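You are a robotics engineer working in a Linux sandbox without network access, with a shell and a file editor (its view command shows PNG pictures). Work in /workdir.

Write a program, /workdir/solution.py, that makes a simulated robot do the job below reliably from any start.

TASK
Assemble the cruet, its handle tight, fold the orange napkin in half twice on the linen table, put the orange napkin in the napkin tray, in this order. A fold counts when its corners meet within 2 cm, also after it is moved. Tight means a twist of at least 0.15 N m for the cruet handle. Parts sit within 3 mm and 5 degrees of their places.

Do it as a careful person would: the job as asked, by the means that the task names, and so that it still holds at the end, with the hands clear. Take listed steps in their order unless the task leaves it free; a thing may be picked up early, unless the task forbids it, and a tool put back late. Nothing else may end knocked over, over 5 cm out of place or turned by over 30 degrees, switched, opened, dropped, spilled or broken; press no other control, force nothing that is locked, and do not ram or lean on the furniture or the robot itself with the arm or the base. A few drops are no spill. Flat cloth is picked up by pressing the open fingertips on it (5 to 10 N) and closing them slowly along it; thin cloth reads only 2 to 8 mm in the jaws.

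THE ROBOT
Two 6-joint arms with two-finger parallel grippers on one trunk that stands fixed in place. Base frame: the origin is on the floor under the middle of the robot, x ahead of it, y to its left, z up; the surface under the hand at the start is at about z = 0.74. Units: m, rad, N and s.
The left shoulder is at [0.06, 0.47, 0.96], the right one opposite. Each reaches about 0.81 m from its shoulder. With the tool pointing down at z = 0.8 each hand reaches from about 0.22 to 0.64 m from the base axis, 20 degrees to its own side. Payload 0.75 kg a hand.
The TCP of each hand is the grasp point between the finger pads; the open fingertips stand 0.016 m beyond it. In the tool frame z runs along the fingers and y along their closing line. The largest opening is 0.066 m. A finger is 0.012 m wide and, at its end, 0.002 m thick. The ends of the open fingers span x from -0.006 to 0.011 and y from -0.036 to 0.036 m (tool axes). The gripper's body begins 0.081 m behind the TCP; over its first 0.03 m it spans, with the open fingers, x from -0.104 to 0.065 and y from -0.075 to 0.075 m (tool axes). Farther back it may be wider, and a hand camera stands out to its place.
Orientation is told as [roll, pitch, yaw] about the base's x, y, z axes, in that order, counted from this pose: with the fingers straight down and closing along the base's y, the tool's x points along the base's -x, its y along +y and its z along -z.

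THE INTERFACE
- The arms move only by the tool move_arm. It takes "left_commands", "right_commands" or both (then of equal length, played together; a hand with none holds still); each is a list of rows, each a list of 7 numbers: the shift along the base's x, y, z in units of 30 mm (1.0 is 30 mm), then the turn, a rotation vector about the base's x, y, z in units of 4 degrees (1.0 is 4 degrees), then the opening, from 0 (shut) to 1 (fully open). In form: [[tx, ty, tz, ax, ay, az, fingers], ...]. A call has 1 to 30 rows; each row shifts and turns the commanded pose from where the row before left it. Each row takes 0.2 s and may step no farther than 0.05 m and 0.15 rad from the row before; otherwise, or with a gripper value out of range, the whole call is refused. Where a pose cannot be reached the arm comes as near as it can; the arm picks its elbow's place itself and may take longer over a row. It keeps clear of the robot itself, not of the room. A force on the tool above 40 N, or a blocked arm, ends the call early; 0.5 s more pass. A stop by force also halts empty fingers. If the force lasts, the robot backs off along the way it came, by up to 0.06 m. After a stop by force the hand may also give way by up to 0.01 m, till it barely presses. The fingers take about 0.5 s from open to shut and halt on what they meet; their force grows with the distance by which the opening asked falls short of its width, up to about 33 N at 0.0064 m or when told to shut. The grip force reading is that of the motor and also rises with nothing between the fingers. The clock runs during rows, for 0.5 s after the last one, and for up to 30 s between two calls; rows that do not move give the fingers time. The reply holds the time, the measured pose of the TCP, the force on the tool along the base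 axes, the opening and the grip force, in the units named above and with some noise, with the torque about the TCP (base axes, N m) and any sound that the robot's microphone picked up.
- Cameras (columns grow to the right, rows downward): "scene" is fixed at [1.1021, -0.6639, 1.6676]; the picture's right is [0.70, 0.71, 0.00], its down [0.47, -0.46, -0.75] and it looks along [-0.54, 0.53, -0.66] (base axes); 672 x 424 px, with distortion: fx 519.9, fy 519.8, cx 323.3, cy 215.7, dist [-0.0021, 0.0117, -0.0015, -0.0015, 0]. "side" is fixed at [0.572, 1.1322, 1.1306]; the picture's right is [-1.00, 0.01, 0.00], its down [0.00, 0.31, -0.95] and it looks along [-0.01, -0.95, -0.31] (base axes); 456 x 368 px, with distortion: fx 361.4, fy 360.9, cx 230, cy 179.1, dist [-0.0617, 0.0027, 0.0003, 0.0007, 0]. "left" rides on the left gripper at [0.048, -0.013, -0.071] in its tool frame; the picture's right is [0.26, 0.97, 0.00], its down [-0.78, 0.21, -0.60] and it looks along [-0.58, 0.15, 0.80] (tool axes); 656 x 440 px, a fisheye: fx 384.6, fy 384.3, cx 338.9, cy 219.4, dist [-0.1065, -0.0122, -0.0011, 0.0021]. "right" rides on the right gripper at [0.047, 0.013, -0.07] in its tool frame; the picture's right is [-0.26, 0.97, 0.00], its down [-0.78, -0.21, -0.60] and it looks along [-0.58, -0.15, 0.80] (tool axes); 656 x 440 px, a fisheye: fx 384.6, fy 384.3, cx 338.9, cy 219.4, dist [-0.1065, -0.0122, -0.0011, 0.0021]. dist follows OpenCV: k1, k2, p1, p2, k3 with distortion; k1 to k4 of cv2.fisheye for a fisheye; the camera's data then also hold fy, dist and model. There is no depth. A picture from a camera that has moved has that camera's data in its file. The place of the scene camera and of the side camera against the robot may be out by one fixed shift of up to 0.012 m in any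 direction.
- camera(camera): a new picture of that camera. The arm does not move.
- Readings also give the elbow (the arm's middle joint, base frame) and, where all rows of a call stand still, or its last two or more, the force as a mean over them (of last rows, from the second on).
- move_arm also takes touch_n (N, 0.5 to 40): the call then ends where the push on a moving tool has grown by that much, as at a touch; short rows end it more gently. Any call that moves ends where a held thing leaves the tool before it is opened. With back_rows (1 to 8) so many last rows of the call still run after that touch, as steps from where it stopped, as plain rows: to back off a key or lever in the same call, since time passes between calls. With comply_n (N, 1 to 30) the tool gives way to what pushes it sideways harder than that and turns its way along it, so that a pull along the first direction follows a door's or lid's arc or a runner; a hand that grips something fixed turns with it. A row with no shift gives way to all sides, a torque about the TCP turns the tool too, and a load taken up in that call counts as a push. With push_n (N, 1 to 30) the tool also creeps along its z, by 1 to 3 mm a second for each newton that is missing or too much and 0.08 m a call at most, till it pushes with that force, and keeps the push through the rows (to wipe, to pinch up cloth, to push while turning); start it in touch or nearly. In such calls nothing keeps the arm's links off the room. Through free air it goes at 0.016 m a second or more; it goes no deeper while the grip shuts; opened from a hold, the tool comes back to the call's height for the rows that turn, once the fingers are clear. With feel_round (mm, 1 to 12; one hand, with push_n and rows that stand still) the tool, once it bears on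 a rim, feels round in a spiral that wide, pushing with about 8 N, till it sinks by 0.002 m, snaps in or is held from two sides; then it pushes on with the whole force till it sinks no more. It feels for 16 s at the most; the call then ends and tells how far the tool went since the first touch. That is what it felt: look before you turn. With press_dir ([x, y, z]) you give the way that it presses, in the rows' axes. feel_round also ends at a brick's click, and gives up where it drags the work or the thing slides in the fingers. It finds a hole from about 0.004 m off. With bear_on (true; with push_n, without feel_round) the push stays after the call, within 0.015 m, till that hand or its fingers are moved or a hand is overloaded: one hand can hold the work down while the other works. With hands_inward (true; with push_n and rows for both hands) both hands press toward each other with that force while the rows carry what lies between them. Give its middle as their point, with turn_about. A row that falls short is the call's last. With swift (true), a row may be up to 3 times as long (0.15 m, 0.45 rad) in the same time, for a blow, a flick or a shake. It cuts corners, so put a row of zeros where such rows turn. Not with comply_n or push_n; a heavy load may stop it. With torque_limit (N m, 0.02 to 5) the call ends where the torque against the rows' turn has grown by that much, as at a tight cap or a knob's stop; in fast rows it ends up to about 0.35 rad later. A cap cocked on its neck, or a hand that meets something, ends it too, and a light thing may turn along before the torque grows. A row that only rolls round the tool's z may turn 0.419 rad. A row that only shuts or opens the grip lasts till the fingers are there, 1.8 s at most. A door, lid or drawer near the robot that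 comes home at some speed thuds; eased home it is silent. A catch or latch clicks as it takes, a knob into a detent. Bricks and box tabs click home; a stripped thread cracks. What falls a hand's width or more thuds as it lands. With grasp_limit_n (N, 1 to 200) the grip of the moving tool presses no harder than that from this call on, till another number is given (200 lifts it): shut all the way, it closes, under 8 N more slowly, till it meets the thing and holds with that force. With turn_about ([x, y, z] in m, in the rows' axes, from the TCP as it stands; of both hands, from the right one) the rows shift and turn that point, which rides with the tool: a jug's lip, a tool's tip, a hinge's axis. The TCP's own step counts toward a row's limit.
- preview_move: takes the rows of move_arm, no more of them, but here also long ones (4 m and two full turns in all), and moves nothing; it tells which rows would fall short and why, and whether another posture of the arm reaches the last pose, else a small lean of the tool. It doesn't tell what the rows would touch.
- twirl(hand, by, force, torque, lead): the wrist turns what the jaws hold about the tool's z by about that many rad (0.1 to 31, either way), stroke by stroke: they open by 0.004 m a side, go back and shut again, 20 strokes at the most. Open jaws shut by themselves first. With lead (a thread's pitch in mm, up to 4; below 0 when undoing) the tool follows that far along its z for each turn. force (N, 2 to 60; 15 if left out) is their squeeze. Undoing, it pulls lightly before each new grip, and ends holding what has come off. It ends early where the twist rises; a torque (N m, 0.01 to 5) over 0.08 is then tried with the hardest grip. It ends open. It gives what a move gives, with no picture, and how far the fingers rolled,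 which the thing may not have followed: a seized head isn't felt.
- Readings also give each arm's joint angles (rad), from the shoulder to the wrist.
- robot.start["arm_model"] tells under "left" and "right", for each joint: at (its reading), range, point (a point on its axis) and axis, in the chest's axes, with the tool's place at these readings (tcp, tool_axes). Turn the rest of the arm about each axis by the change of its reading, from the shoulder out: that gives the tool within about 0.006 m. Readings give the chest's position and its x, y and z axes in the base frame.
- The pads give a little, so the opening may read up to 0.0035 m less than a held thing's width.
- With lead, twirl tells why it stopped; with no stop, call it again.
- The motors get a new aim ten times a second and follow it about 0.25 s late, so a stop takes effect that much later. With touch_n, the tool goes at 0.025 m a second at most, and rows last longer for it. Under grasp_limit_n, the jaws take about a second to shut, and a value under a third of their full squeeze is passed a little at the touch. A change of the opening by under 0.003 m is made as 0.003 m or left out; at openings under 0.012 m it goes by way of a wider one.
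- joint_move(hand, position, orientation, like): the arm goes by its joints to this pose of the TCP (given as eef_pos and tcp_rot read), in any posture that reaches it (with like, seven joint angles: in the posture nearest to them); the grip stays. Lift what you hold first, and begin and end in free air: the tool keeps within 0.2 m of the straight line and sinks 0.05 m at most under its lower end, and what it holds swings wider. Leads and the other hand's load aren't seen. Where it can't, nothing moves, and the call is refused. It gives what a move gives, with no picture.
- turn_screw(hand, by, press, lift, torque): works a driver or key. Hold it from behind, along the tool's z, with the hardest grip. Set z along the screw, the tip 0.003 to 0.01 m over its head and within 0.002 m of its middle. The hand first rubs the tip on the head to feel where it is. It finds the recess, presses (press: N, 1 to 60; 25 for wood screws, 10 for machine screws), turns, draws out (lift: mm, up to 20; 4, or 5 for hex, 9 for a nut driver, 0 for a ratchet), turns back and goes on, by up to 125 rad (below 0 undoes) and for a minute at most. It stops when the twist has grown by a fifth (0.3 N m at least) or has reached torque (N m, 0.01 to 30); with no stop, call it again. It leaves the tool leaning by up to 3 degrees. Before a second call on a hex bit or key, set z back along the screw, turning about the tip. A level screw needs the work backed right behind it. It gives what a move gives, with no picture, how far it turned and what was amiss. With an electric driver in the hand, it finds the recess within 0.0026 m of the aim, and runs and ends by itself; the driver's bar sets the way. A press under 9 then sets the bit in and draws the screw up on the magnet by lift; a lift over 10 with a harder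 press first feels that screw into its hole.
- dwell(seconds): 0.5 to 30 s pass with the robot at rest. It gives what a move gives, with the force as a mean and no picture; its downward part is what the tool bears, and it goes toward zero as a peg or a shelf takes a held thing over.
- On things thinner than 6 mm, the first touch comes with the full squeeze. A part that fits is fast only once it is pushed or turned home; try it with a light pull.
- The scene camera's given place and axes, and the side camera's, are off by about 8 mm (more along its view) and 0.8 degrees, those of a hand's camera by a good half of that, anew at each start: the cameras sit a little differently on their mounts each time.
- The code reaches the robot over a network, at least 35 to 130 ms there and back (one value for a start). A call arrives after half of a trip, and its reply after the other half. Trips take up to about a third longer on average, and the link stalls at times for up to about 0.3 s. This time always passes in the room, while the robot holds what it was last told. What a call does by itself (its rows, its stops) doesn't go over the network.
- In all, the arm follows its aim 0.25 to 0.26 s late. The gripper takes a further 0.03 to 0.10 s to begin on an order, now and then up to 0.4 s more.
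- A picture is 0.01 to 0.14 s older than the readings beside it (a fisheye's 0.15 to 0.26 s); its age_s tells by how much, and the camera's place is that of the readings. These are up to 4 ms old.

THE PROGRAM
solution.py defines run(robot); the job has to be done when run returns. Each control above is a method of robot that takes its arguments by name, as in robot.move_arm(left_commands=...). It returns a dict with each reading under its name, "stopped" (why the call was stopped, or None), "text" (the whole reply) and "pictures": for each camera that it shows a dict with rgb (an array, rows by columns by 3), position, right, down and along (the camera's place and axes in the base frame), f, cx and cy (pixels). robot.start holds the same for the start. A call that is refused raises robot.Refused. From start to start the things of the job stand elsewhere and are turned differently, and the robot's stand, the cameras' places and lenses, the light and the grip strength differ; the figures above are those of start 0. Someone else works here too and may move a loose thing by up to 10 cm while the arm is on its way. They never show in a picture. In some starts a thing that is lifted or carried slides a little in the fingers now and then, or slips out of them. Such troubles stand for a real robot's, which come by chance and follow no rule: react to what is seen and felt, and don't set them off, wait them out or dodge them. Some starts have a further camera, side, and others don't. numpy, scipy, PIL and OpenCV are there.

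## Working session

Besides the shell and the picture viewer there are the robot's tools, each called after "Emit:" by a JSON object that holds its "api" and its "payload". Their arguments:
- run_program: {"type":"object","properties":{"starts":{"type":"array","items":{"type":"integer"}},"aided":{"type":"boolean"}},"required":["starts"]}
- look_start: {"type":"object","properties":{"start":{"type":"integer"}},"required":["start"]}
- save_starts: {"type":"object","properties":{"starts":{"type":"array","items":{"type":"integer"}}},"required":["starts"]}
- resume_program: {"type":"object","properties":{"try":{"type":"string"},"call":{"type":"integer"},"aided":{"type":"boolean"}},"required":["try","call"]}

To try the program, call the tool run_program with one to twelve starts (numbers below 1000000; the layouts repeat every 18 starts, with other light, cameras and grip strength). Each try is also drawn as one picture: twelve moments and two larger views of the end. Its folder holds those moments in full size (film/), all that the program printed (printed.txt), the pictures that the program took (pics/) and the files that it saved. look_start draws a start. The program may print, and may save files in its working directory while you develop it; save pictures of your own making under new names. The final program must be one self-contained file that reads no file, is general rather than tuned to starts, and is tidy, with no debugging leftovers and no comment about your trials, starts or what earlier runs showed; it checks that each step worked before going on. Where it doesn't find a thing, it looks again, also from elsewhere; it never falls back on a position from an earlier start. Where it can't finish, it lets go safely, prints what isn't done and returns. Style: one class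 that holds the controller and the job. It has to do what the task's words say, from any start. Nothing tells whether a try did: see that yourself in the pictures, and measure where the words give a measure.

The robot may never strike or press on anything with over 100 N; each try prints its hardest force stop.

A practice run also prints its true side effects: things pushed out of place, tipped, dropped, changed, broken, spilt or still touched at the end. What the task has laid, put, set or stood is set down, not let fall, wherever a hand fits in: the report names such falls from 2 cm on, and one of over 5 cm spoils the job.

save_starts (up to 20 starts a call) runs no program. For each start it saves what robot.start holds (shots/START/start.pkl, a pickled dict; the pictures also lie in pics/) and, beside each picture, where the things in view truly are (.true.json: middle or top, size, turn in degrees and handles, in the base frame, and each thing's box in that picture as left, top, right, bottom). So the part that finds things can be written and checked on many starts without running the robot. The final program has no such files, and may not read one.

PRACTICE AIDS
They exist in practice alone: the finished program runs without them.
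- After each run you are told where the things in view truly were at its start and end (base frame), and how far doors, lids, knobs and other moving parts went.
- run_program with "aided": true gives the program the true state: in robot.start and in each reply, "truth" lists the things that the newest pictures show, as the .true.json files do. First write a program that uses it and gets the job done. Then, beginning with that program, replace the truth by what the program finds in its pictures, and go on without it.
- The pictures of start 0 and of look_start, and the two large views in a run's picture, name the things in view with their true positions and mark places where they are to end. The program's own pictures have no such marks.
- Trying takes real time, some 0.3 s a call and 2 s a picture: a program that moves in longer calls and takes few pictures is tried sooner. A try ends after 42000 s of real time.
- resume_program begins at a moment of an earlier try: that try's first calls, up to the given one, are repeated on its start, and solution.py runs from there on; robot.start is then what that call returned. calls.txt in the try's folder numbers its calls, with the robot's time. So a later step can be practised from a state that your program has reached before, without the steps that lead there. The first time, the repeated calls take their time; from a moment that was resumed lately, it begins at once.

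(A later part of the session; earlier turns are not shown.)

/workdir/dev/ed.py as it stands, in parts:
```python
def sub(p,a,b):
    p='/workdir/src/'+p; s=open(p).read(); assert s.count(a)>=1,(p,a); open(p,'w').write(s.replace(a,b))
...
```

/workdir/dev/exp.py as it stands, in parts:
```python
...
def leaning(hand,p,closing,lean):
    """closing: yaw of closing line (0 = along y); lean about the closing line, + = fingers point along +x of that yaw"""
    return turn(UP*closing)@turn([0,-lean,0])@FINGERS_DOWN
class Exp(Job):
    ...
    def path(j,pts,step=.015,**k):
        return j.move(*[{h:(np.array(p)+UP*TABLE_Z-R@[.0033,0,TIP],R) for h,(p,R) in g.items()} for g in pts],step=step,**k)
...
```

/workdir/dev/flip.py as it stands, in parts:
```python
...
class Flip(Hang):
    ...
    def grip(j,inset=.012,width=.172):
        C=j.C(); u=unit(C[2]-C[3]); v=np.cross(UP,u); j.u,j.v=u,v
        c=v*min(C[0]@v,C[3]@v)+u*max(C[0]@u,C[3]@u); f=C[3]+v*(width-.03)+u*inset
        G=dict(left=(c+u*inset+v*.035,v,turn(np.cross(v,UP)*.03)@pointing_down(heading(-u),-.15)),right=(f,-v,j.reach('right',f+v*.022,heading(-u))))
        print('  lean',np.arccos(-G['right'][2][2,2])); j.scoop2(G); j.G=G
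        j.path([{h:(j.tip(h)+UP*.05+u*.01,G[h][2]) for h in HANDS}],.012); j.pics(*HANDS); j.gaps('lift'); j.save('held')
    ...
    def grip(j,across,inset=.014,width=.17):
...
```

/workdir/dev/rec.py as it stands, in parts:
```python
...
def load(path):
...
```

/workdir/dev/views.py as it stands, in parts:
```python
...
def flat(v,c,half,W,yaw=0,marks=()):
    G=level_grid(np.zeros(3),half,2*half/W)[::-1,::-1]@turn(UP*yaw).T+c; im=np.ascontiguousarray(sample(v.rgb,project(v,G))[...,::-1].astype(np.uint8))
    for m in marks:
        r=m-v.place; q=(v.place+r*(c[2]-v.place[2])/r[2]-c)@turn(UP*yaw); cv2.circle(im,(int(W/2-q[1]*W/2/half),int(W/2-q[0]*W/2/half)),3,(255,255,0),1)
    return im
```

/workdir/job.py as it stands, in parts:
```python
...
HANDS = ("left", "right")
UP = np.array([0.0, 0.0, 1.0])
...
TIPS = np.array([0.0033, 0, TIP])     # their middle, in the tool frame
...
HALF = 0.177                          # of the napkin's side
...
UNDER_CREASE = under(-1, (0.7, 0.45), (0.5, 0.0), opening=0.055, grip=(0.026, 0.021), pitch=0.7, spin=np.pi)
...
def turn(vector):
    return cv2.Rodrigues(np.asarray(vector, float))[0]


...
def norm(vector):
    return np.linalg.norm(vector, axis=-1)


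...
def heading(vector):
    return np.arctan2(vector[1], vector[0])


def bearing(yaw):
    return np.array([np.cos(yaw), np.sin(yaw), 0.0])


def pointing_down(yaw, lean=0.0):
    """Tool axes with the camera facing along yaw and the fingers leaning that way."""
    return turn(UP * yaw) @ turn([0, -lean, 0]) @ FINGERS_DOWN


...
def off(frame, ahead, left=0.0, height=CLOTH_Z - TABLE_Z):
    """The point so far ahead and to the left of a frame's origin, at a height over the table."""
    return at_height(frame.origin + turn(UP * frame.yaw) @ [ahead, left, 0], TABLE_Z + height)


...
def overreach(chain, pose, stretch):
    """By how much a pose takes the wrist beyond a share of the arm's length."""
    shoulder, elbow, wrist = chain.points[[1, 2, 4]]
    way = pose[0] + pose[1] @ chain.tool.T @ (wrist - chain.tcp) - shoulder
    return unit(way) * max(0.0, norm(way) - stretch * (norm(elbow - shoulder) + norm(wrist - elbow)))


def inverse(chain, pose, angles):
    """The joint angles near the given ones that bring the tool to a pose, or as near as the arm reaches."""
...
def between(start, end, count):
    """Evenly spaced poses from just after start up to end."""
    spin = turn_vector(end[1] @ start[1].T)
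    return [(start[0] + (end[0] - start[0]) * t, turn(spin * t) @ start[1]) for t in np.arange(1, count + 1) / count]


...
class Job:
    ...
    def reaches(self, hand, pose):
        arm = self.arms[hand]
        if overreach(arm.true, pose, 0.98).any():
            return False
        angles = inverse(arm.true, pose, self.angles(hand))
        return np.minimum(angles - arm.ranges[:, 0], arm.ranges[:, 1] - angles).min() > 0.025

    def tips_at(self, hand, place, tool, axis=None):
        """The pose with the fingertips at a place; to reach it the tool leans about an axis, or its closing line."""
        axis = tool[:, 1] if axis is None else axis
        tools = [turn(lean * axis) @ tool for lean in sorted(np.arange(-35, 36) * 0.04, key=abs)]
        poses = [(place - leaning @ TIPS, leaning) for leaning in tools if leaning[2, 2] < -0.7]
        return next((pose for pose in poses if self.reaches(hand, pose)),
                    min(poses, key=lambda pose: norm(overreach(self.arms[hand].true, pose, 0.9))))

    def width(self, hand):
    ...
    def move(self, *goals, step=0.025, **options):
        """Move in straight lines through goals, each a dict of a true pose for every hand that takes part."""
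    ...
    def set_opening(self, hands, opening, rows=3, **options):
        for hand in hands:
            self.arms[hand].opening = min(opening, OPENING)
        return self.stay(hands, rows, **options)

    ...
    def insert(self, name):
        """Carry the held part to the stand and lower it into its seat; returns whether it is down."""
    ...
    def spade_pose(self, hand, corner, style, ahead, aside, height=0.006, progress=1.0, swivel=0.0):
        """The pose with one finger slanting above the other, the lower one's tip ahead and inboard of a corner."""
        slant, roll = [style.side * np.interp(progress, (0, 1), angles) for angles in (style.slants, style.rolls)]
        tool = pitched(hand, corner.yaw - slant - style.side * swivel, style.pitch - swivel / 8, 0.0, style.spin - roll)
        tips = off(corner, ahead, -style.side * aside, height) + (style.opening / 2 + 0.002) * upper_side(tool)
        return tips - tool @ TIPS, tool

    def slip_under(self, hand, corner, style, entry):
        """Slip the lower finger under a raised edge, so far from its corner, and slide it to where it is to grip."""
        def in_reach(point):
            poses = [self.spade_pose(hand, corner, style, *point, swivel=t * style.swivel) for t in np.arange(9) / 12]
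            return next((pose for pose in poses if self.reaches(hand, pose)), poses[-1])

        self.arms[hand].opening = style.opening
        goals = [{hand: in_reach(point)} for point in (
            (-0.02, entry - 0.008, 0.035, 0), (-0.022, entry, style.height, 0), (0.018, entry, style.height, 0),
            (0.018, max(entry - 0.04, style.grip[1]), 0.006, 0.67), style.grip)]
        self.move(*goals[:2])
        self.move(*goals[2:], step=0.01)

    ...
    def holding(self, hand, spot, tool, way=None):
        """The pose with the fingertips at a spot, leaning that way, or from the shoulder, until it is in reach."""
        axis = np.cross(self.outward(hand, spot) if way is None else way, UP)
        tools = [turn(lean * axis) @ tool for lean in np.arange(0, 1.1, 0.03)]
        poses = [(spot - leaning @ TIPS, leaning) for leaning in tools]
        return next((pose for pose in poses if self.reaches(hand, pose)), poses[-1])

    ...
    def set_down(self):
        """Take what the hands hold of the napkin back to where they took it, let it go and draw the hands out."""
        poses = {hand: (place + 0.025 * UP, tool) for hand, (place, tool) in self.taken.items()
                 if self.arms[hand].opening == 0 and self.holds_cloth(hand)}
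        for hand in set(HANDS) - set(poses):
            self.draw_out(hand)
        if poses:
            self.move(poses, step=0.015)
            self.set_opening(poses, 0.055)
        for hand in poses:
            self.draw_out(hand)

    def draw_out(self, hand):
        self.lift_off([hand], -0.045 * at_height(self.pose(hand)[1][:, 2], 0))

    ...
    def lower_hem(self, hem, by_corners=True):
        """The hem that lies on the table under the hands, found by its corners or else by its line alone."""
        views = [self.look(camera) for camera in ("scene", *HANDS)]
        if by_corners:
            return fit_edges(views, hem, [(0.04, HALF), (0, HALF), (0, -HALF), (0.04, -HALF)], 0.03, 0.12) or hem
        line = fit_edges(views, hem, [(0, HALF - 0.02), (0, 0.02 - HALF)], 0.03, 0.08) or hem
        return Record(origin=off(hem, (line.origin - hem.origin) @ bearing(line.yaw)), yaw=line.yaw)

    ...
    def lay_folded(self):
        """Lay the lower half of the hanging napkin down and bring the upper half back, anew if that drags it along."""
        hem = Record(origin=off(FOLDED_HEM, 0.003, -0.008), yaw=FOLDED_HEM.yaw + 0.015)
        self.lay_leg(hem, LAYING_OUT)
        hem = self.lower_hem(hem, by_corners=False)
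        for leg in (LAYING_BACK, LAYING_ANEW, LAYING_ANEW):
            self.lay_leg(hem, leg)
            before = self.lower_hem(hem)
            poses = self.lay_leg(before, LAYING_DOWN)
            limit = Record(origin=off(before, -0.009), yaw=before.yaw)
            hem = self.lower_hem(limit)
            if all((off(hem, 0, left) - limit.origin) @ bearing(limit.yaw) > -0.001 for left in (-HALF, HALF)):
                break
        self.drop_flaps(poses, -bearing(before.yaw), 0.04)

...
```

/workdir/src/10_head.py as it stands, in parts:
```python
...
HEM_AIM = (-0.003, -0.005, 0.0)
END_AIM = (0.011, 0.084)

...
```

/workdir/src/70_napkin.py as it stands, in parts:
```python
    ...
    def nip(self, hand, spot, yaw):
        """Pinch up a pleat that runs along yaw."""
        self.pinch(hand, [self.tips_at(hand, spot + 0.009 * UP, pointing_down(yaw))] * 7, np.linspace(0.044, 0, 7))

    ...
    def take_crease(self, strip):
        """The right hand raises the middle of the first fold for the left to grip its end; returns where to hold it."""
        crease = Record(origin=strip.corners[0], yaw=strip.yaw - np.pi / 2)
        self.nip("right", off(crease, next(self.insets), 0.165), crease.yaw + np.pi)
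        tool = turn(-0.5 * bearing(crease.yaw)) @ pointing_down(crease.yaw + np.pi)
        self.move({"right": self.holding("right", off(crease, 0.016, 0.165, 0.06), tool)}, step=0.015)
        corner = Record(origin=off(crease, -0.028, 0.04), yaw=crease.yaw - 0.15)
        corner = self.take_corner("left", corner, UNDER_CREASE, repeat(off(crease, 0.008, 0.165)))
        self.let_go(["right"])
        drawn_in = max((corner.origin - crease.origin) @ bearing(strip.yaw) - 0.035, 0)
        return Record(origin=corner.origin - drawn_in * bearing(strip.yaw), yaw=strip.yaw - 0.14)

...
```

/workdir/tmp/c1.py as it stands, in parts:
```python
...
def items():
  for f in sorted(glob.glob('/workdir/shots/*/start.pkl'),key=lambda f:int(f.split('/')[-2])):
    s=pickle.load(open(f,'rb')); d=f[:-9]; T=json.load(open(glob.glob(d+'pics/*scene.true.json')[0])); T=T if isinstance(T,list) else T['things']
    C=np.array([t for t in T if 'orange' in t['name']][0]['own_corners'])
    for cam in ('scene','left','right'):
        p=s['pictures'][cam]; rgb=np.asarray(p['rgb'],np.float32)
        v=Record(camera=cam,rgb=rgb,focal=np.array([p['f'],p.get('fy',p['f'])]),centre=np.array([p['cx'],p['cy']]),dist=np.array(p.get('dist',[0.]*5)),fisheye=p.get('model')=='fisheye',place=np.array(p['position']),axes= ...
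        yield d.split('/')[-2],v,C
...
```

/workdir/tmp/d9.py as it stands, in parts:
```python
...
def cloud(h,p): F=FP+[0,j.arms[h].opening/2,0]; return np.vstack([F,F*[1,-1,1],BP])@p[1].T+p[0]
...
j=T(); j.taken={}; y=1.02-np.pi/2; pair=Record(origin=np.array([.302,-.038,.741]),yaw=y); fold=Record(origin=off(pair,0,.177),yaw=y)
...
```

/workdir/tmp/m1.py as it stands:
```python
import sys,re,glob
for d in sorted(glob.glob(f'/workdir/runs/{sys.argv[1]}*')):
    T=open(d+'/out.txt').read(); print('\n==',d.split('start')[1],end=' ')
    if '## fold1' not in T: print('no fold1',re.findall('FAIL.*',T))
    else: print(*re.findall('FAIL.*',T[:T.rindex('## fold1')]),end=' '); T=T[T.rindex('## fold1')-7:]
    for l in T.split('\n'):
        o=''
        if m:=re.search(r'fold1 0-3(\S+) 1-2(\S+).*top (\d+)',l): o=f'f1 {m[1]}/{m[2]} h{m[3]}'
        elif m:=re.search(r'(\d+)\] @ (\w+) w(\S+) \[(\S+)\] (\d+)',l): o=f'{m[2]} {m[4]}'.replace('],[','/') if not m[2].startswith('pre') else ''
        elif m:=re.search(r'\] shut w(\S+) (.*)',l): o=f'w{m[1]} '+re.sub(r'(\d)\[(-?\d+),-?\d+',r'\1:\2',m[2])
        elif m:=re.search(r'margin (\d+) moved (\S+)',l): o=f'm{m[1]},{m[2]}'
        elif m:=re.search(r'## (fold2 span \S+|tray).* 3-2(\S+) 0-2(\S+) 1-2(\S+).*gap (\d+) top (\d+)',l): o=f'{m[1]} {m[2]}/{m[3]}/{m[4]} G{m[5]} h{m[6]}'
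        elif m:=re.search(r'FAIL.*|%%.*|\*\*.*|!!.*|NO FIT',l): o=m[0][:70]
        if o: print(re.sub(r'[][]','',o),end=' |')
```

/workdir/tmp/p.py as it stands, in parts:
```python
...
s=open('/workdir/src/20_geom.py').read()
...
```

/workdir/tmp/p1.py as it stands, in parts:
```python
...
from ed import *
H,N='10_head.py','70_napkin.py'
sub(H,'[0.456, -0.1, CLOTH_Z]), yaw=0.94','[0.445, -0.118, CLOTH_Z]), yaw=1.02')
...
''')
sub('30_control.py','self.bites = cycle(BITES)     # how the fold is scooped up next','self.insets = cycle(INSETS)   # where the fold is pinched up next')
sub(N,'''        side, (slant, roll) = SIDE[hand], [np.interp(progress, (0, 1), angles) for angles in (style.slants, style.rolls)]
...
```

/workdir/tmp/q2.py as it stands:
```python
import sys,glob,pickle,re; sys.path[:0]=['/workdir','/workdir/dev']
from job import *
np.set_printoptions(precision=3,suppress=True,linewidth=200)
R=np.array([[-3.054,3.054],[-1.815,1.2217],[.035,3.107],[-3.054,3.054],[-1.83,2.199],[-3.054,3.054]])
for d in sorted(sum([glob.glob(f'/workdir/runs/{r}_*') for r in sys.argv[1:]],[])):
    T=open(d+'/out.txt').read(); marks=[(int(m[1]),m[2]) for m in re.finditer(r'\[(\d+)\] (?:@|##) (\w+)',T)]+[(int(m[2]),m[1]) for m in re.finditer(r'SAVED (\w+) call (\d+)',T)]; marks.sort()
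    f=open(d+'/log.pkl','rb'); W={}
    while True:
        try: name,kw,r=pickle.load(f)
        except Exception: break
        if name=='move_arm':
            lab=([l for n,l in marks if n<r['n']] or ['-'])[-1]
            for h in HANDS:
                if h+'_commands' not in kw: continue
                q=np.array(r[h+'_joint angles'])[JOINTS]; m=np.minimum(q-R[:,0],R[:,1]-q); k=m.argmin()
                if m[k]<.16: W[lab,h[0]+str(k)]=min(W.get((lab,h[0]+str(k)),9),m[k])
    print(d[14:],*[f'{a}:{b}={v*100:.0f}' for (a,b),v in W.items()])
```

View /workdir/tmp/m.png

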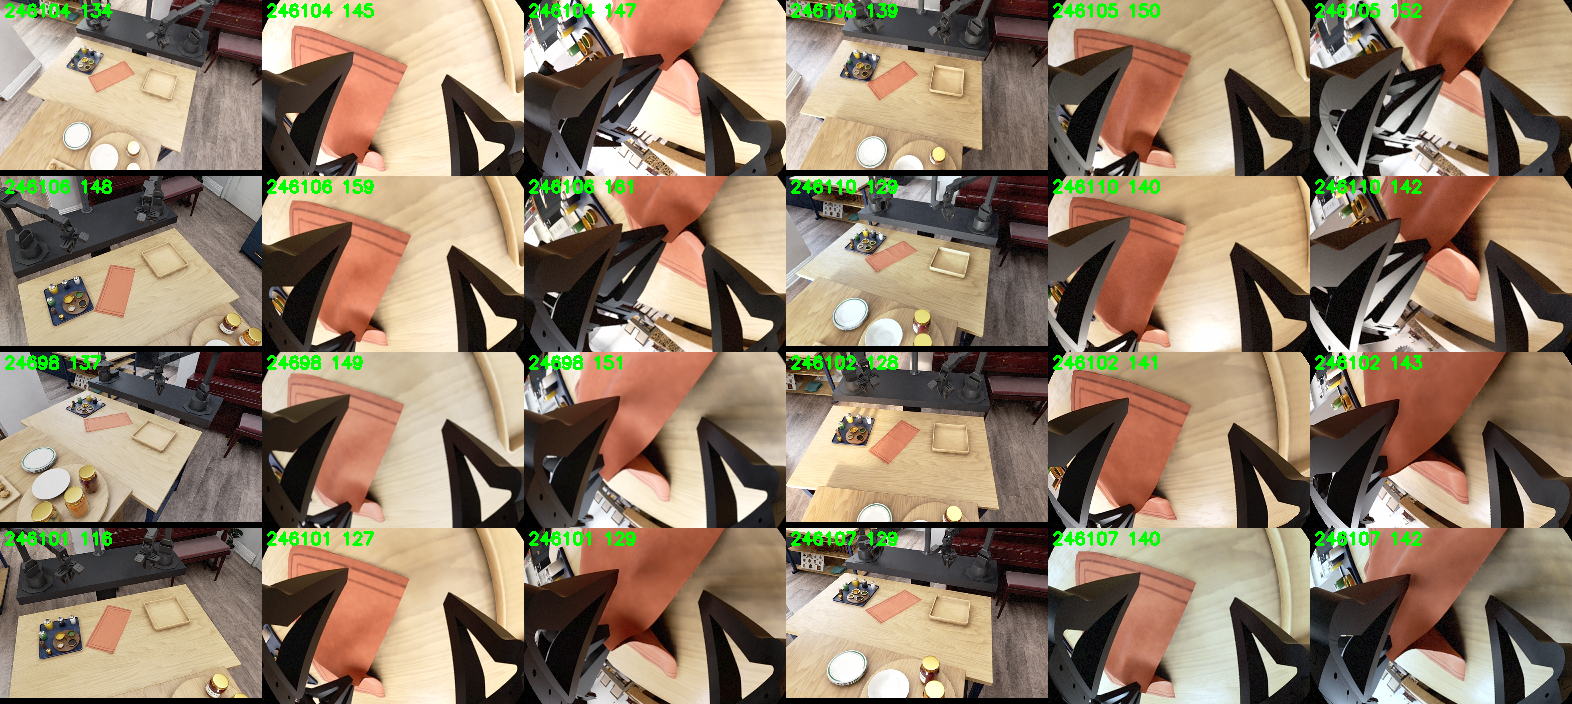

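```bash
cd /workdir && cat > tmp/d11.py <<'E'
exec(open('/workdir/tmp/d9.py').read().split("j.insets=")[0])
import copy
def test(tag,K,y,nip=.165,sw=0,**kw):
    st=copy.copy(UNDER_CREASE); vars(st).update(kw)
    crease=Record(origin=np.array([*K,.741]),yaw=y-np.pi/2)
    j.q['right']=np.array([.8,1.,1.,-.3,1.04,0.]); j.arms['right'].opening=.002; j.arms['left'].opening=st.opening
    N=j.tips_at('right',off(crease,.008,nip,.01),pointing_down(crease.yaw+np.pi))
    L=j.holding('right',off(crease,.016,nip,.06),turn(-.5*bearing(crease.yaw))@pointing_down(crease.yaw+np.pi)); raised=off(crease,.008,nip); pc=off(crease,-.03,.035)
    c=Record(origin=pc,yaw=heading(raised-pc)-np.pi/2); entry=norm((raised-pc)[:2])-st.gap; out=[]
    q=np.array([.7,1.,1.,.87,1.04,-.5]); CL=cKDTree(cloud('right',L))
    for p in ((-0.02, entry - 0.008, 0.035, 0), (-0.022, entry, st.height, 0), (0.018, entry, st.height, 0),(0.018, entry - 0.04, 0.006, 0.67), st.grip):
        P=j.spade_pose('left',c,st,*p,swivel=sw); q=inverse(j.arms['left'].true,P,q); C=cloud('left',P)
        out.append(f'q{(1.2217-q[1])*100:.0f} o{norm(overreach(j.arms["left"].true,P,.98))*1e3:.0f} g{CL.query(C)[0].min()*1e3:.0f}')
    print(tag,f'lean {np.arccos(-N[1][2,2]):.2f} yaw {c.yaw:.2f}',' | '.join(out))
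for n,a in dict(good=((.384,.108),-.5),s106=((.418,.104),-.67),s110=((.4,.064),-.53),worst=((.40,.06),-.68),left=((.395,.125),-.5)).items():
    for sw in (0,.2,.4): test(f'{n} {sw}',*a,sw=sw)
E
python3 tmp/d11.py; grep -h -m2 "found.*size \[3[0-9]*,[12]" runs/24[06]_*/out.txt | awk 'NR%2==0{print $3,$7}' | tr '\n' ' '
```

```text
good 0 lean 0.44 yaw -2.36 q32 o0 g23 | q24 o0 g23 | q26 o0 g21 | q31 o0 g38 | q40 o0 g64
good 0.2 lean 0.44 yaw -2.36 q38 o0 g21 | q29 o0 g14 | q31 o0 g19 | q37 o0 g34 | q46 o0 g68
good 0.4 lean 0.44 yaw -2.36 q42 o0 g12 | q33 o0 g5 | q34 o0 g10 | q41 o0 g30 | q50 o0 g67
s106 0 lean 0.40 yaw -2.53 q9 o0 g12 | q-3 o2 g24 | q7 o0 g15 | q12 o0 g44 | q25 o0 g60
s106 0.2 lean 0.40 yaw -2.53 q19 o0 g20 | q10 o0 g16 | q16 o0 g20 | q22 o0 g39 | q32 o0 g72
s106 0.4 lean 0.40 yaw -2.53 q26 o0 g13 | q17 o0 g6 | q21 o0 g18 | q28 o0 g35 | q38 o0 g71
s110 0 lean 0.32 yaw -2.39 q15 o0 g9 | q4 o0 g23 | q8 o0 g13 | q15 o0 g37 | q27 o0 g59
s110 0.2 lean 0.32 yaw -2.39 q22 o0 g17 | q13 o0 g14 | q15 o0 g17 | q23 o0 g32 | q34 o0 g63
s110 0.4 lean 0.32 yaw -2.39 q27 o0 g12 | q18 o0 g5 | q19 o0 g11 | q28 o0 g28 | q39 o0 g64
worst 0 lean 0.20 yaw -2.54 q-0 o5 g2 | q-9 o14 g6 | q-3 o3 g4 | q5 o0 g28 | q20 o0 g50
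worst 0.2 lean 0.20 yaw -2.54 q13 o0 g2 | q2 o0 g11 | q8 o0 g7 | q16 o0 g35 | q28 o0 g67
worst 0.4 lean 0.20 yaw -2.54 q20 o0 g4 | q10 o0 g6 | q14 o0 g11 | q23 o0 g35 | q34 o0 g67
left 0 lean 0.56 yaw -2.36 q32 o0 g30 | q23 o0 g23 | q26 o0 g24 | q31 o0 g40 | q40 o0 g67
left 0.2 lean 0.56 yaw -2.36 q38 o0 g21 | q29 o0 g14 | q32 o0 g16 | q37 o0 g36 | q46 o0 g70
left 0.4 lean 0.56 yaw -2.36 q42 o0 g11 | q33 o0 g5 | q35 o0 g8 | q42 o0 g32 | q50 o0 g69
[[380,94],[302,-58],[606,-230],[692,-80]] -0.51 [[390,112],[304,-40],[600,-222],[692,-78]] -0.57 [[396,106],[312,-40],[612,-218],[704,-76]] -0.54 [[386,98],[302,-48],[600,-230],[698,-94]] -0.56 [[388,106],[300,-42],[600,-228],[704,-74]] -0.56 [[396,108],[306,-34],[608,-228],[704,-88]] -0.57 [[386,110],[300,-44],[600,-214],[690,-72]] -0.52 [[388,104],[304,-42],[604,-224],[704,-90]] -0.54 [[396,110],[308,-34],[604,-222],[698,-76]] -0.56 [[384,108],[302,-46],[606,-214],[694,-64]] -0.5 [[402,102],[314,-46],[614,-232],[710,-100]] -0.57 [[418,96],[320,-48],[600,-252],[716,-130]] -0.64 [[424,96],[324,-46],[604,-266],[704,-130]] -0.7 [[418,104],[316,-36],[590,-252],[702,-122]] -0.67 [[378,102],[296,-52],[598,-222],[688,-72]] -0.52 [[390,102],[306,-44],[604,-228],[698,-82]] -0.56 [[384,106],[300,-46],[604,-218],[690,-70]] -0.53 [[400,64],[320,-86],[620,-262],[716,-114]] -0.53 [[382,104],[300,-48],[600,-218],[692,-72]] -0.52 [[412,114],[314,-24],[590,-236],[698,-102]] -0.65 
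```

```bash
cd /workdir && python3 - <<'E'
import sys; sys.path.insert(0,'dev')
from ed import *
between('70_napkin.py','        def in_reach(point):','        self.move(*goals[:2])','''        self.arms[hand].opening = style.opening
        points = ((-0.02, entry - 0.008, 0.035, 0), (-0.022, entry, style.height, 0), (0.018, entry, style.height, 0),
                  (0.018, max(entry - 0.04, style.grip[1]), 0.006, 0.67), style.grip)
        goals = [{hand: self.within_reach(hand, [self.spade_pose(hand, corner, style, *point, swivel=swivel)
                                                 for swivel in np.linspace(0, 0.44, 12)])} for point in points]
''')
sub('30_control.py','''    def tips_at(self, hand, place, tool, axis=None):
        """The pose with the fingertips at a place; to reach it the tool leans about an axis, or its closing line."""
        axis = tool[:, 1] if axis is None else axis
        tools = [turn(lean * axis) @ tool for lean in sorted(np.arange(-35, 36) * 0.04, key=abs)]
        poses = [(place - leaning @ TIPS, leaning) for leaning in tools if leaning[2, 2] < -0.7]
        return next((pose for pose in poses if self.reaches(hand, pose)),
                    min(poses, key=lambda pose: norm(overreach(self.arms[hand].true, pose, 0.9))))
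''','''    def within_reach(self, hand, poses):
        """The first of the poses that the arm reaches, or else the one for which it stretches least."""
        return next((pose for pose in poses if self.reaches(hand, pose)),
                    min(poses, key=lambda pose: norm(overreach(self.arms[hand].true, pose, 0.9))))

    def tips_at(self, hand, place, tool):
        """The pose with the fingertips at a place; to reach it the tool leans about its closing line."""
        tools = [turn(lean * tool[:, 1]) @ tool for lean in sorted(np.arange(-35, 36) * 0.04, key=abs)]
        return self.within_reach(hand, [(place - leaning @ TIPS, leaning) for leaning in tools if leaning[2, 2] < -0.7])
''')
sub('70_napkin.py','''            limit = Record(origin=off(before, -0.009), yaw=before.yaw)
            hem = self.lower_hem(limit)
            if all((off(hem, 0, left) - limit.origin) @ bearing(limit.yaw) > -0.001 for left in (-HALF, HALF)):
                break
''','''            hem = self.lower_hem(Record(origin=off(before, -0.007), yaw=before.yaw))
            dragged = [(before.origin - off(hem, 0, left)) @ bearing(before.yaw) for left in (-HALF, HALF)]
            if np.mean(dragged) < 0.0075 and max(dragged) < 0.015:
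                break
''')
sub('70_napkin.py','''        for hand in set(HANDS) - set(poses):
            self.draw_out(hand)
''','''        for hand in set(HANDS) - set(poses):
            self.set_opening([hand], max(self.arms[hand].opening, 0.03))
            self.draw_out(hand)
''')
E
grep -n "tips_at(" src/*.py | cut -c1-170; ./build.sh; python3 dev/lint.py x; cat > tmp/q3.py <<'E'
import sys,glob,pickle,re; sys.path[:0]=['/workdir','/workdir/dev']
from job import *
for d in sorted(glob.glob('runs/2[34][906]_*')):
    if d<'runs/239': continue
    try: s=pickle.load(open(d+'/free.pkl','rb'))['napkin']
    except Exception: continue
    T=open(d+'/out.txt').read(); w=re.search(r'@ flat.*?shut w\[\d+,(\d+)',T,re.S)[1]; K=re.search(r'%% K (\S+)',T)[1]
    a,b=((s.points-s.corners[0])@turn(UP*(s.yaw-np.pi/2)))[:,:2].T
    print(d[5:],[round(a[abs(b-x)<.012].min()*1e3) for x in (.03,.1,.165,.23,.3)],w,K,end=' | ')
E
python3 tmp/q3.py
```

```text
src/30_control.py:65:    def tips_at(self, hand, place, tool):
src/60_napkin_see.py:4:        self.move({hand: self.tips_at(hand, np.array([ahead, aside * SIDE[hand], TABLE_Z + 0.23]),
src/70_napkin.py:38:        self.pinch(hand, [self.tips_at(hand, spot + 0.009 * UP, pointing_down(yaw))] * 7, np.linspace(0.044, 0, 7))
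src/70_napkin.py:43:        poses = [self.tips_at(hand, off(Record(origin=spot, yaw=yaw), 0, opening / 2, 0.01),
src/70_napkin.py:173:            return self.tips_at(hand, spot, pointing_down(heading(self.outward(hand, spot))))
239_start68 [-6, -7, -9, -8, -7] 24 [42,26] | 239_start80 [-4, -5, -6, -5, -11] 16 [36,20] | 239_start81 [-10, -15, -14, -19, -21] 17 [31,16] | 239_start92 [-5, -6, -6, -4, -8] 16 [34,18] | 239_start93 [-4, -6, -7, -6, -6] 78 [38,25] | 239_start94 [3, 11, 2, -9, -17] 20 [-15,-33] | 240_start100 [-4, -5, -6, -5, -4] 24 [43,26] | 240_start80 [-4, -5, -5, -4, -4] 21 [35,31] | 240_start94 [-5, -6, -6, -7, -7] 27 [47,24] | 240_start95 [-5, -7, -8, -14, -13] 70 [32,22] | 240_start96 [-4, -5, -5, -5, -11] 25 [39,29] | 240_start97 [-4, -6, -6, -6, -7] 21 [47,27] | 240_start98 [-4, -4, -2, 0, 3] 63 [46,37] | 240_start99 [-3, -4, -4, -4, -8] 19 [47,30] | 246_start101 [-5, -6, -6, -7, -6] 50 [32,30] | 246_start102 [-2, -3, -4, -3, -2] 78 [32,31] | 246_start103 [-4, -6, -5, -7, -8] 61 [29,27] | 246_start107 [-4, -5, -5, -5, -3] 23 [30,31] | 246_start108 [-3, -4, -4, -7, -7] 68 [29,20] | 246_start109 [-4, -5, -6, -5, -4] 67 [31,41] | 246_start110 [-4, -6, -6, -6, -5] 24 [28,21] | 246_start94 [-3, -4, -5, -5, -2] 17 [31,27] | 246_start98 [-5, -6, -5, -4, -2] 25 [29,23] | 
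```

```bash
cd /workdir && python3 - <<'E'
import sys; sys.path.insert(0,'dev')
from ed import *
sub('70_napkin.py','''        self.nip("right", off(crease, next''','''        across, along, _ = ((strip.points - crease.origin) @ turn(UP * crease.yaw)).T
        crease.origin = off(crease, across[np.abs(along - 0.165) < 0.015].min(initial=0.03) + 0.006)
        self.nip("right", off(crease, next''')
sub('10_head.py','END_AIM = (0.011, 0.084)','END_AIM = (0.009, 0.084)')
E
./build.sh; python3 dev/lint.py x; python3 tmp/d9.py | cut -c1-100 | awk '{print $1,$2,$6,$8}' | tr '\n' ';'; echo; python3 tmp/d8.py | cut -c1-100 | awk '{print $1,$2,$6,$8}' | tr '\n' ';'; cp tmp/nap.py solution.py
```

```text
0 l 0.25(j1) 0;0 r 0.05(j1) 0;Traceback (most recent call last):
  File "/workdir/tmp/d9.py", line 21, in <module>
    j.insets=cycle(INSETS); j.grips={}; j.tag='K'; f=j.take_crease(Record(corners=[fold.origin],yaw=y)); j.tag='P'; p=j.take_pair(f); p.origin=off(p,-.012); j.tag='re'; j.regrip_fold(f,p); j.tag="flip"; j.span=.12; j.move(j.hem_poses(FAR_END,-.17,.09,.2,.42))
                                                     ~~~~~~~~~~~~~^^^^^^^^^^^^^^^^^^^^^^^^^^^^^^^^^^^^^
  File "/workdir/job.py", line 1710, in take_crease
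    across, along, _ = ((strip.points - crease.origin) @ turn(UP * crease.yaw)).T
                         ^^^^^^^^^^^^
AttributeError: 'types.SimpleNamespace' object has no attribute 'points'
```

Emit:
{"api": "run_program", "payload": {"starts": [104,105,106,110], "aided": true}}

```text
start 104: the program ran to its end; ended at 333 s after 255 calls; force stops 0; side effects: none; picture: runs/247_start104/film.png
truly, at the start (base frame, m): salt pot middle [0.355, -0.272, 0.775], turned -90.0 degrees; pepper pot middle [0.355, -0.342, 0.775], turned -90.0 degrees; oregano pot middle [0.433, -0.45, 0.775], turned -90.0 degrees; mustard pot middle [0.352, -0.418, 0.775], turned -90.0 degrees; cruet column middle [0.5, -0.45, 0.771], turned -90.0 degrees; cruet handle middle [0.55, -0.42, 0.764], turned -90.0 degrees; orange napkin middle [0.408, -0.038, 0.741], its own corners [[0.241, 0.151, 0.741], [0.223, -0.205, 0.741], [0.574, -0.222, 0.741], [0.592, 0.124, 0.741]], 98% lying open; linen table top [0.545, -0.02, 0.74], turned -90.0 degrees; napkin tray top [0.445, 0.32, 0.745], turned -90.0 degrees; cruet stand middle [0.489, -0.324, 0.783], turned -90.0 degrees; cruet tray middle [0.445, -0.36, 0.746], turned -90.0 degrees; napkin tray middle [0.445, 0.32, 0.755], turned -90.0 degrees
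truly, at the end (base frame, m): salt pot middle [0.355, -0.272, 0.775], turned -90.0 degrees; pepper pot middle [0.355, -0.342, 0.775], turned -90.0 degrees; oregano pot middle [0.433, -0.45, 0.775], turned -90.0 degrees; mustard pot middle [0.352, -0.418, 0.775], turned -90.0 degrees; cruet column middle [0.5, -0.45, 0.771], turned -90.0 degrees; cruet handle middle [0.55, -0.42, 0.764], turned -90.0 degrees; orange napkin middle [0.437, 0.307, 0.749], its own corners [[0.527, 0.227, 0.747], [0.511, 0.219, 0.747], [0.512, 0.218, 0.746], [0.519, 0.223, 0.749]], 25% lying open; linen table top [0.545, -0.02, 0.74], turned -90.0 degrees; napkin tray top [0.445, 0.32, 0.745], turned -90.0 degrees; napkin tray middle [0.445, 0.32, 0.755], turned -90.0 degrees; cruet tray middle [0.445, -0.36, 0.746], turned -90.0 degrees; cruet stand middle [0.489, -0.324, 0.783], turned -90.0 degrees

start 105: the program ran to its end; ended at 344 s after 243 calls; force stops 0; side effects: none; picture: runs/247_start105/film.png
truly, at the start (base frame, m): salt pot middle [0.355, -0.272, 0.775], turned -90.0 degrees; pepper pot middle [0.355, -0.342, 0.775], turned -90.0 degrees; oregano pot middle [0.433, -0.45, 0.775], turned -90.0 degrees; mustard pot middle [0.352, -0.418, 0.775], turned -90.0 degrees; cruet column middle [0.5, -0.45, 0.771], turned -90.0 degrees; cruet handle middle [0.55, -0.42, 0.764], turned -90.0 degrees; orange napkin middle [0.427, -0.006, 0.741], its own corners [[0.242, 0.166, 0.741], [0.259, -0.19, 0.741], [0.61, -0.173, 0.741], [0.594, 0.173, 0.741]], 98% lying open; linen table top [0.545, -0.02, 0.74], turned -90.0 degrees; napkin tray top [0.445, 0.32, 0.745], turned -90.0 degrees; cruet tray middle [0.445, -0.36, 0.746], turned -90.0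 degrees; cruet stand middle [0.489, -0.324, 0.783], turned -90.0 degrees; napkin tray middle [0.445, 0.32, 0.755], turned -90.0 degrees
truly, at the end (base frame, m): salt pot middle [0.355, -0.272, 0.775], turned -90.0 degrees; pepper pot middle [0.355, -0.342, 0.775], turned -90.0 degrees; oregano pot middle [0.433, -0.45, 0.775], turned -90.0 degrees; mustard pot middle [0.352, -0.418, 0.775], turned -90.0 degrees; cruet column middle [0.5, -0.45, 0.771], turned -90.0 degrees; cruet handle middle [0.55, -0.42, 0.764], turned -90.0 degrees; orange napkin middle [0.443, 0.325, 0.748], its own corners [[0.529, 0.243, 0.749], [0.529, 0.245, 0.747], [0.527, 0.237, 0.746], [0.522, 0.241, 0.749]], 25% lying open; linen table top [0.545, -0.02, 0.74], turned -90.0 degrees; napkin tray top [0.445, 0.32, 0.745], turned -90.0 degrees; napkin tray middle [0.445, 0.32, 0.755], turned -90.0 degrees; cruet tray middle [0.445, -0.36, 0.746], turned -90.0 degrees; cruet stand middle [0.489, -0.324, 0.783], turned -90.0 degrees

start 106: the program ran to its end; ended at 331 s after 256 calls; force stops 0; side effects: none; picture: runs/247_start106/film.png
truly, at the start (base frame, m): salt pot middle [0.355, -0.272, 0.775], turned -90.0 degrees; pepper pot middle [0.355, -0.342, 0.775], turned -90.0 degrees; oregano pot middle [0.433, -0.45, 0.775], turned -90.0 degrees; mustard pot middle [0.352, -0.418, 0.775], turned -90.0 degrees; cruet column middle [0.5, -0.45, 0.771], turned -90.0 degrees; cruet handle middle [0.55, -0.42, 0.764], turned -90.0 degrees; orange napkin middle [0.471, -0.002, 0.741], its own corners [[0.286, 0.169, 0.741], [0.304, -0.187, 0.741], [0.654, -0.169, 0.741], [0.638, 0.178, 0.741]], 97% lying open; linen table top [0.545, -0.02, 0.74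], turned -90.0 degrees; napkin tray top [0.445, 0.32, 0.745], turned -90.0 degrees; cruet tray middle [0.445, -0.36, 0.746], turned -90.0 degrees; cruet stand middle [0.489, -0.324, 0.783], turned -90.0 degrees; napkin tray middle [0.445, 0.32, 0.755], turned -90.0 degrees
truly, at the end (base frame, m): salt pot middle [0.355, -0.272, 0.775], turned -90.0 degrees; pepper pot middle [0.355, -0.342, 0.775], turned -90.0 degrees; oregano pot middle [0.433, -0.45, 0.775], turned -90.0 degrees; mustard pot middle [0.352, -0.418, 0.775], turned -90.0 degrees; cruet column middle [0.5, -0.45, 0.771], turned -90.0 degrees; cruet handle middle [0.55, -0.42, 0.764], turned -90.0 degrees; orange napkin middle [0.447, 0.314, 0.747], its own corners [[0.522, 0.22, 0.748], [0.52, 0.222, 0.746], [0.518, 0.221, 0.746], [0.52, 0.22, 0.749]], 26% lying open; linen table top [0.545, -0.02, 0.74], turned -90.0 degrees; napkin tray top [0.445, 0.32, 0.745], turned -90.0 degrees; napkin tray middle [0.445, 0.32, 0.755], turned -90.0 degrees; cruet tray middle [0.445, -0.36, 0.746], turned -90.0 degrees; cruet stand middle [0.489, -0.324, 0.783], turned -90.0 degrees

start 110: the program ran to its end; ended at 338 s after 250 calls; force stops 0; side effects: none; picture: runs/247_start110/film.png
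truly, at the start (base frame, m): salt pot middle [0.355, -0.272, 0.775], turned -90.0 degrees; pepper pot middle [0.355, -0.342, 0.775], turned -90.0 degrees; oregano pot middle [0.433, -0.45, 0.775], turned -90.0 degrees; mustard pot middle [0.352, -0.418, 0.775], turned -90.0 degrees; cruet column middle [0.5, -0.45, 0.771], turned -90.0 degrees; cruet handle middle [0.55, -0.42, 0.764], turned -90.0 degrees; orange napkin middle [0.46, -0.042, 0.741], its own corners [[0.285, 0.139, 0.741], [0.283, -0.217, 0.741], [0.634, -0.219, 0.741], [0.637, 0.128, 0.741]], 97% lying open; linen table top [0.545, -0.02, 0.74], turned -90.0 degrees; napkin tray top [0.445, 0.32, 0.745], turned -90.0 degrees; cruet tray middle [0.445, -0.36, 0.746], turned -90.0 degrees; cruet stand middle [0.489, -0.324, 0.783], turned -90.0 degrees; napkin tray middle [0.445, 0.32, 0.755], turned -90.0 degrees
truly, at the end (base frame, m): salt pot middle [0.355, -0.272, 0.775], turned -90.0 degrees; pepper pot middle [0.355, -0.342, 0.775], turned -90.0 degrees; oregano pot middle [0.433, -0.45, 0.775], turned -90.0 degrees; mustard pot middle [0.352, -0.418, 0.775], turned -90.0 degrees; cruet column middle [0.5, -0.45, 0.771], turned -90.0 degrees; cruet handle middle [0.55, -0.42, 0.764], turned -90.0 degrees; orange napkin middle [0.447, 0.318, 0.747], its own corners [[0.531, 0.237, 0.748], [0.525, 0.229, 0.746], [0.524, 0.225, 0.746], [0.529, 0.234, 0.749]], 26% lying open; linen table top [0.545, -0.02, 0.74], turned -90.0 degrees; napkin tray top [0.445, 0.32, 0.745], turned -90.0 degrees; napkin tray middle [0.445, 0.32, 0.755], turned -90.0 degrees; cruet tray middle [0.445, -0.36, 0.746], turned -90.0 degrees; cruet stand middle [0.489, -0.324, 0.783], turned -90.0 degrees
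```

```bash
cd /workdir && cp job.py solution.py; python3 tmp/m1.py 247; echo; python3 tmp/q2.py 247; grep -h creep runs/247*/out.txt
```

```text
== 104  f1 -6,-6/-1,1 h6 |flat -1,-2,2/-7,4,1 |w403,25 r  |m26,0 |w22,25 l  |%% K 29,28 |free 14,33,1/8,35,1 |m23,9 |w20,20 r 0:-16,-25 3:-12,-27 |m27,0 |w22,20 l  |fold2 span 0.140 14,12/14,13/-1,1 G20 h24 |w660,27 r  |m27,-50 |w25,25 l  |tray 7,5/15,9/-1,1 G18 h33 |
== 105  f1 -3,-3/5,0 h10 |flat 0,-5,1/-3,-2,1 |w405,19 r  |m23,0 |w22,19 l  |%% K 29,25 |free 8,29,1/5,29,1 |m28,0 |w22,19 r 0:-6,-33 3:-2,-35 |m24,0 |w19,19 l  |fold2 span 0.119 -2,3/-1,4/-1,5 G5 h25 |w656,81 r  |m24,-39 |w35,27 l  |tray -5,4/2,6/2,8 G8 h32 |
== 106  f1 -6,-7/-2,-1 h5 |flat 3,-4,1/-5,2,1 |w399,22 r  |m24,0 |w20,22 l  |%% K 30,24 |free 14,28,1/8,32,1 |m26,0 |w20,18 r 0:-3,-33 3:-6,-32 |m26,0 |w20,18 l  |fold2 span 0.126 2,-1/3,-3/0,0 G5 h17 |w655,27 r  |m26,-35 |w22,27 l  |tray 2,-1/4,-1/2,1 G5 h20 |
== 110  f1 -2,-2/1,1 h7 |flat -3,-7,1/-5,-4,1 |w403,24 r  |m14,11 |w22,24 l  |%% K 24,27 |free 6,20,1/3,22,1 |m28,0 |w22,19 r 0:-5,-38 3:-2,-39 |m23,0 |w22,19 l  |fold2 span 0.135 3,6/3,11/-1,2 G11 h17 |w660,67 r  |m23,-33 |w24,24 l  |tray 5,9/7,12/1,4 G14 h22 |
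247_start104 cruet:l1=7 cruet:r1=3 take:l1=12 hang:r1=8 flat:r1=4 preK:r1=6 free:r1=4 held2:l1=3 fold2:r1=15
247_start105 cruet:l1=5 cruet:r1=7 hang:l1=16 hang:r1=7 flat:r1=5 flat:l1=13 preK:r1=8 free:r1=6 held2:l1=6
247_start106 cruet:l1=6 cruet:r1=3 hang:r1=5 flat:r1=4 preK:r1=6 free:r1=6 held2:l1=5
247_start110 -:l1=13 cruet:l1=6 cruet:r1=6 take:l1=8 hang:l1=14 hang:r1=7 flat:r1=3 flat:l1=15 preK:r1=9 free:r1=11 held2:l1=5
   ## creep [-9,-5] fold at [165,167] tips [35,158] [30,-156]
   ## creep [-1,-11] fold at [167,183] tips [27,147] [36,-153]
   ## creep [-9,-3] fold at [166,168] tips [34,157] [28,-161]
   ## creep [-2,-4] fold at [173,173] tips [29,153] [29,-159]
```

```bash
cd /workdir && cp job.py solution.py && cp -r src tmp/src248 && cp job.py tmp/job248.py
```

```text
(no output)
```

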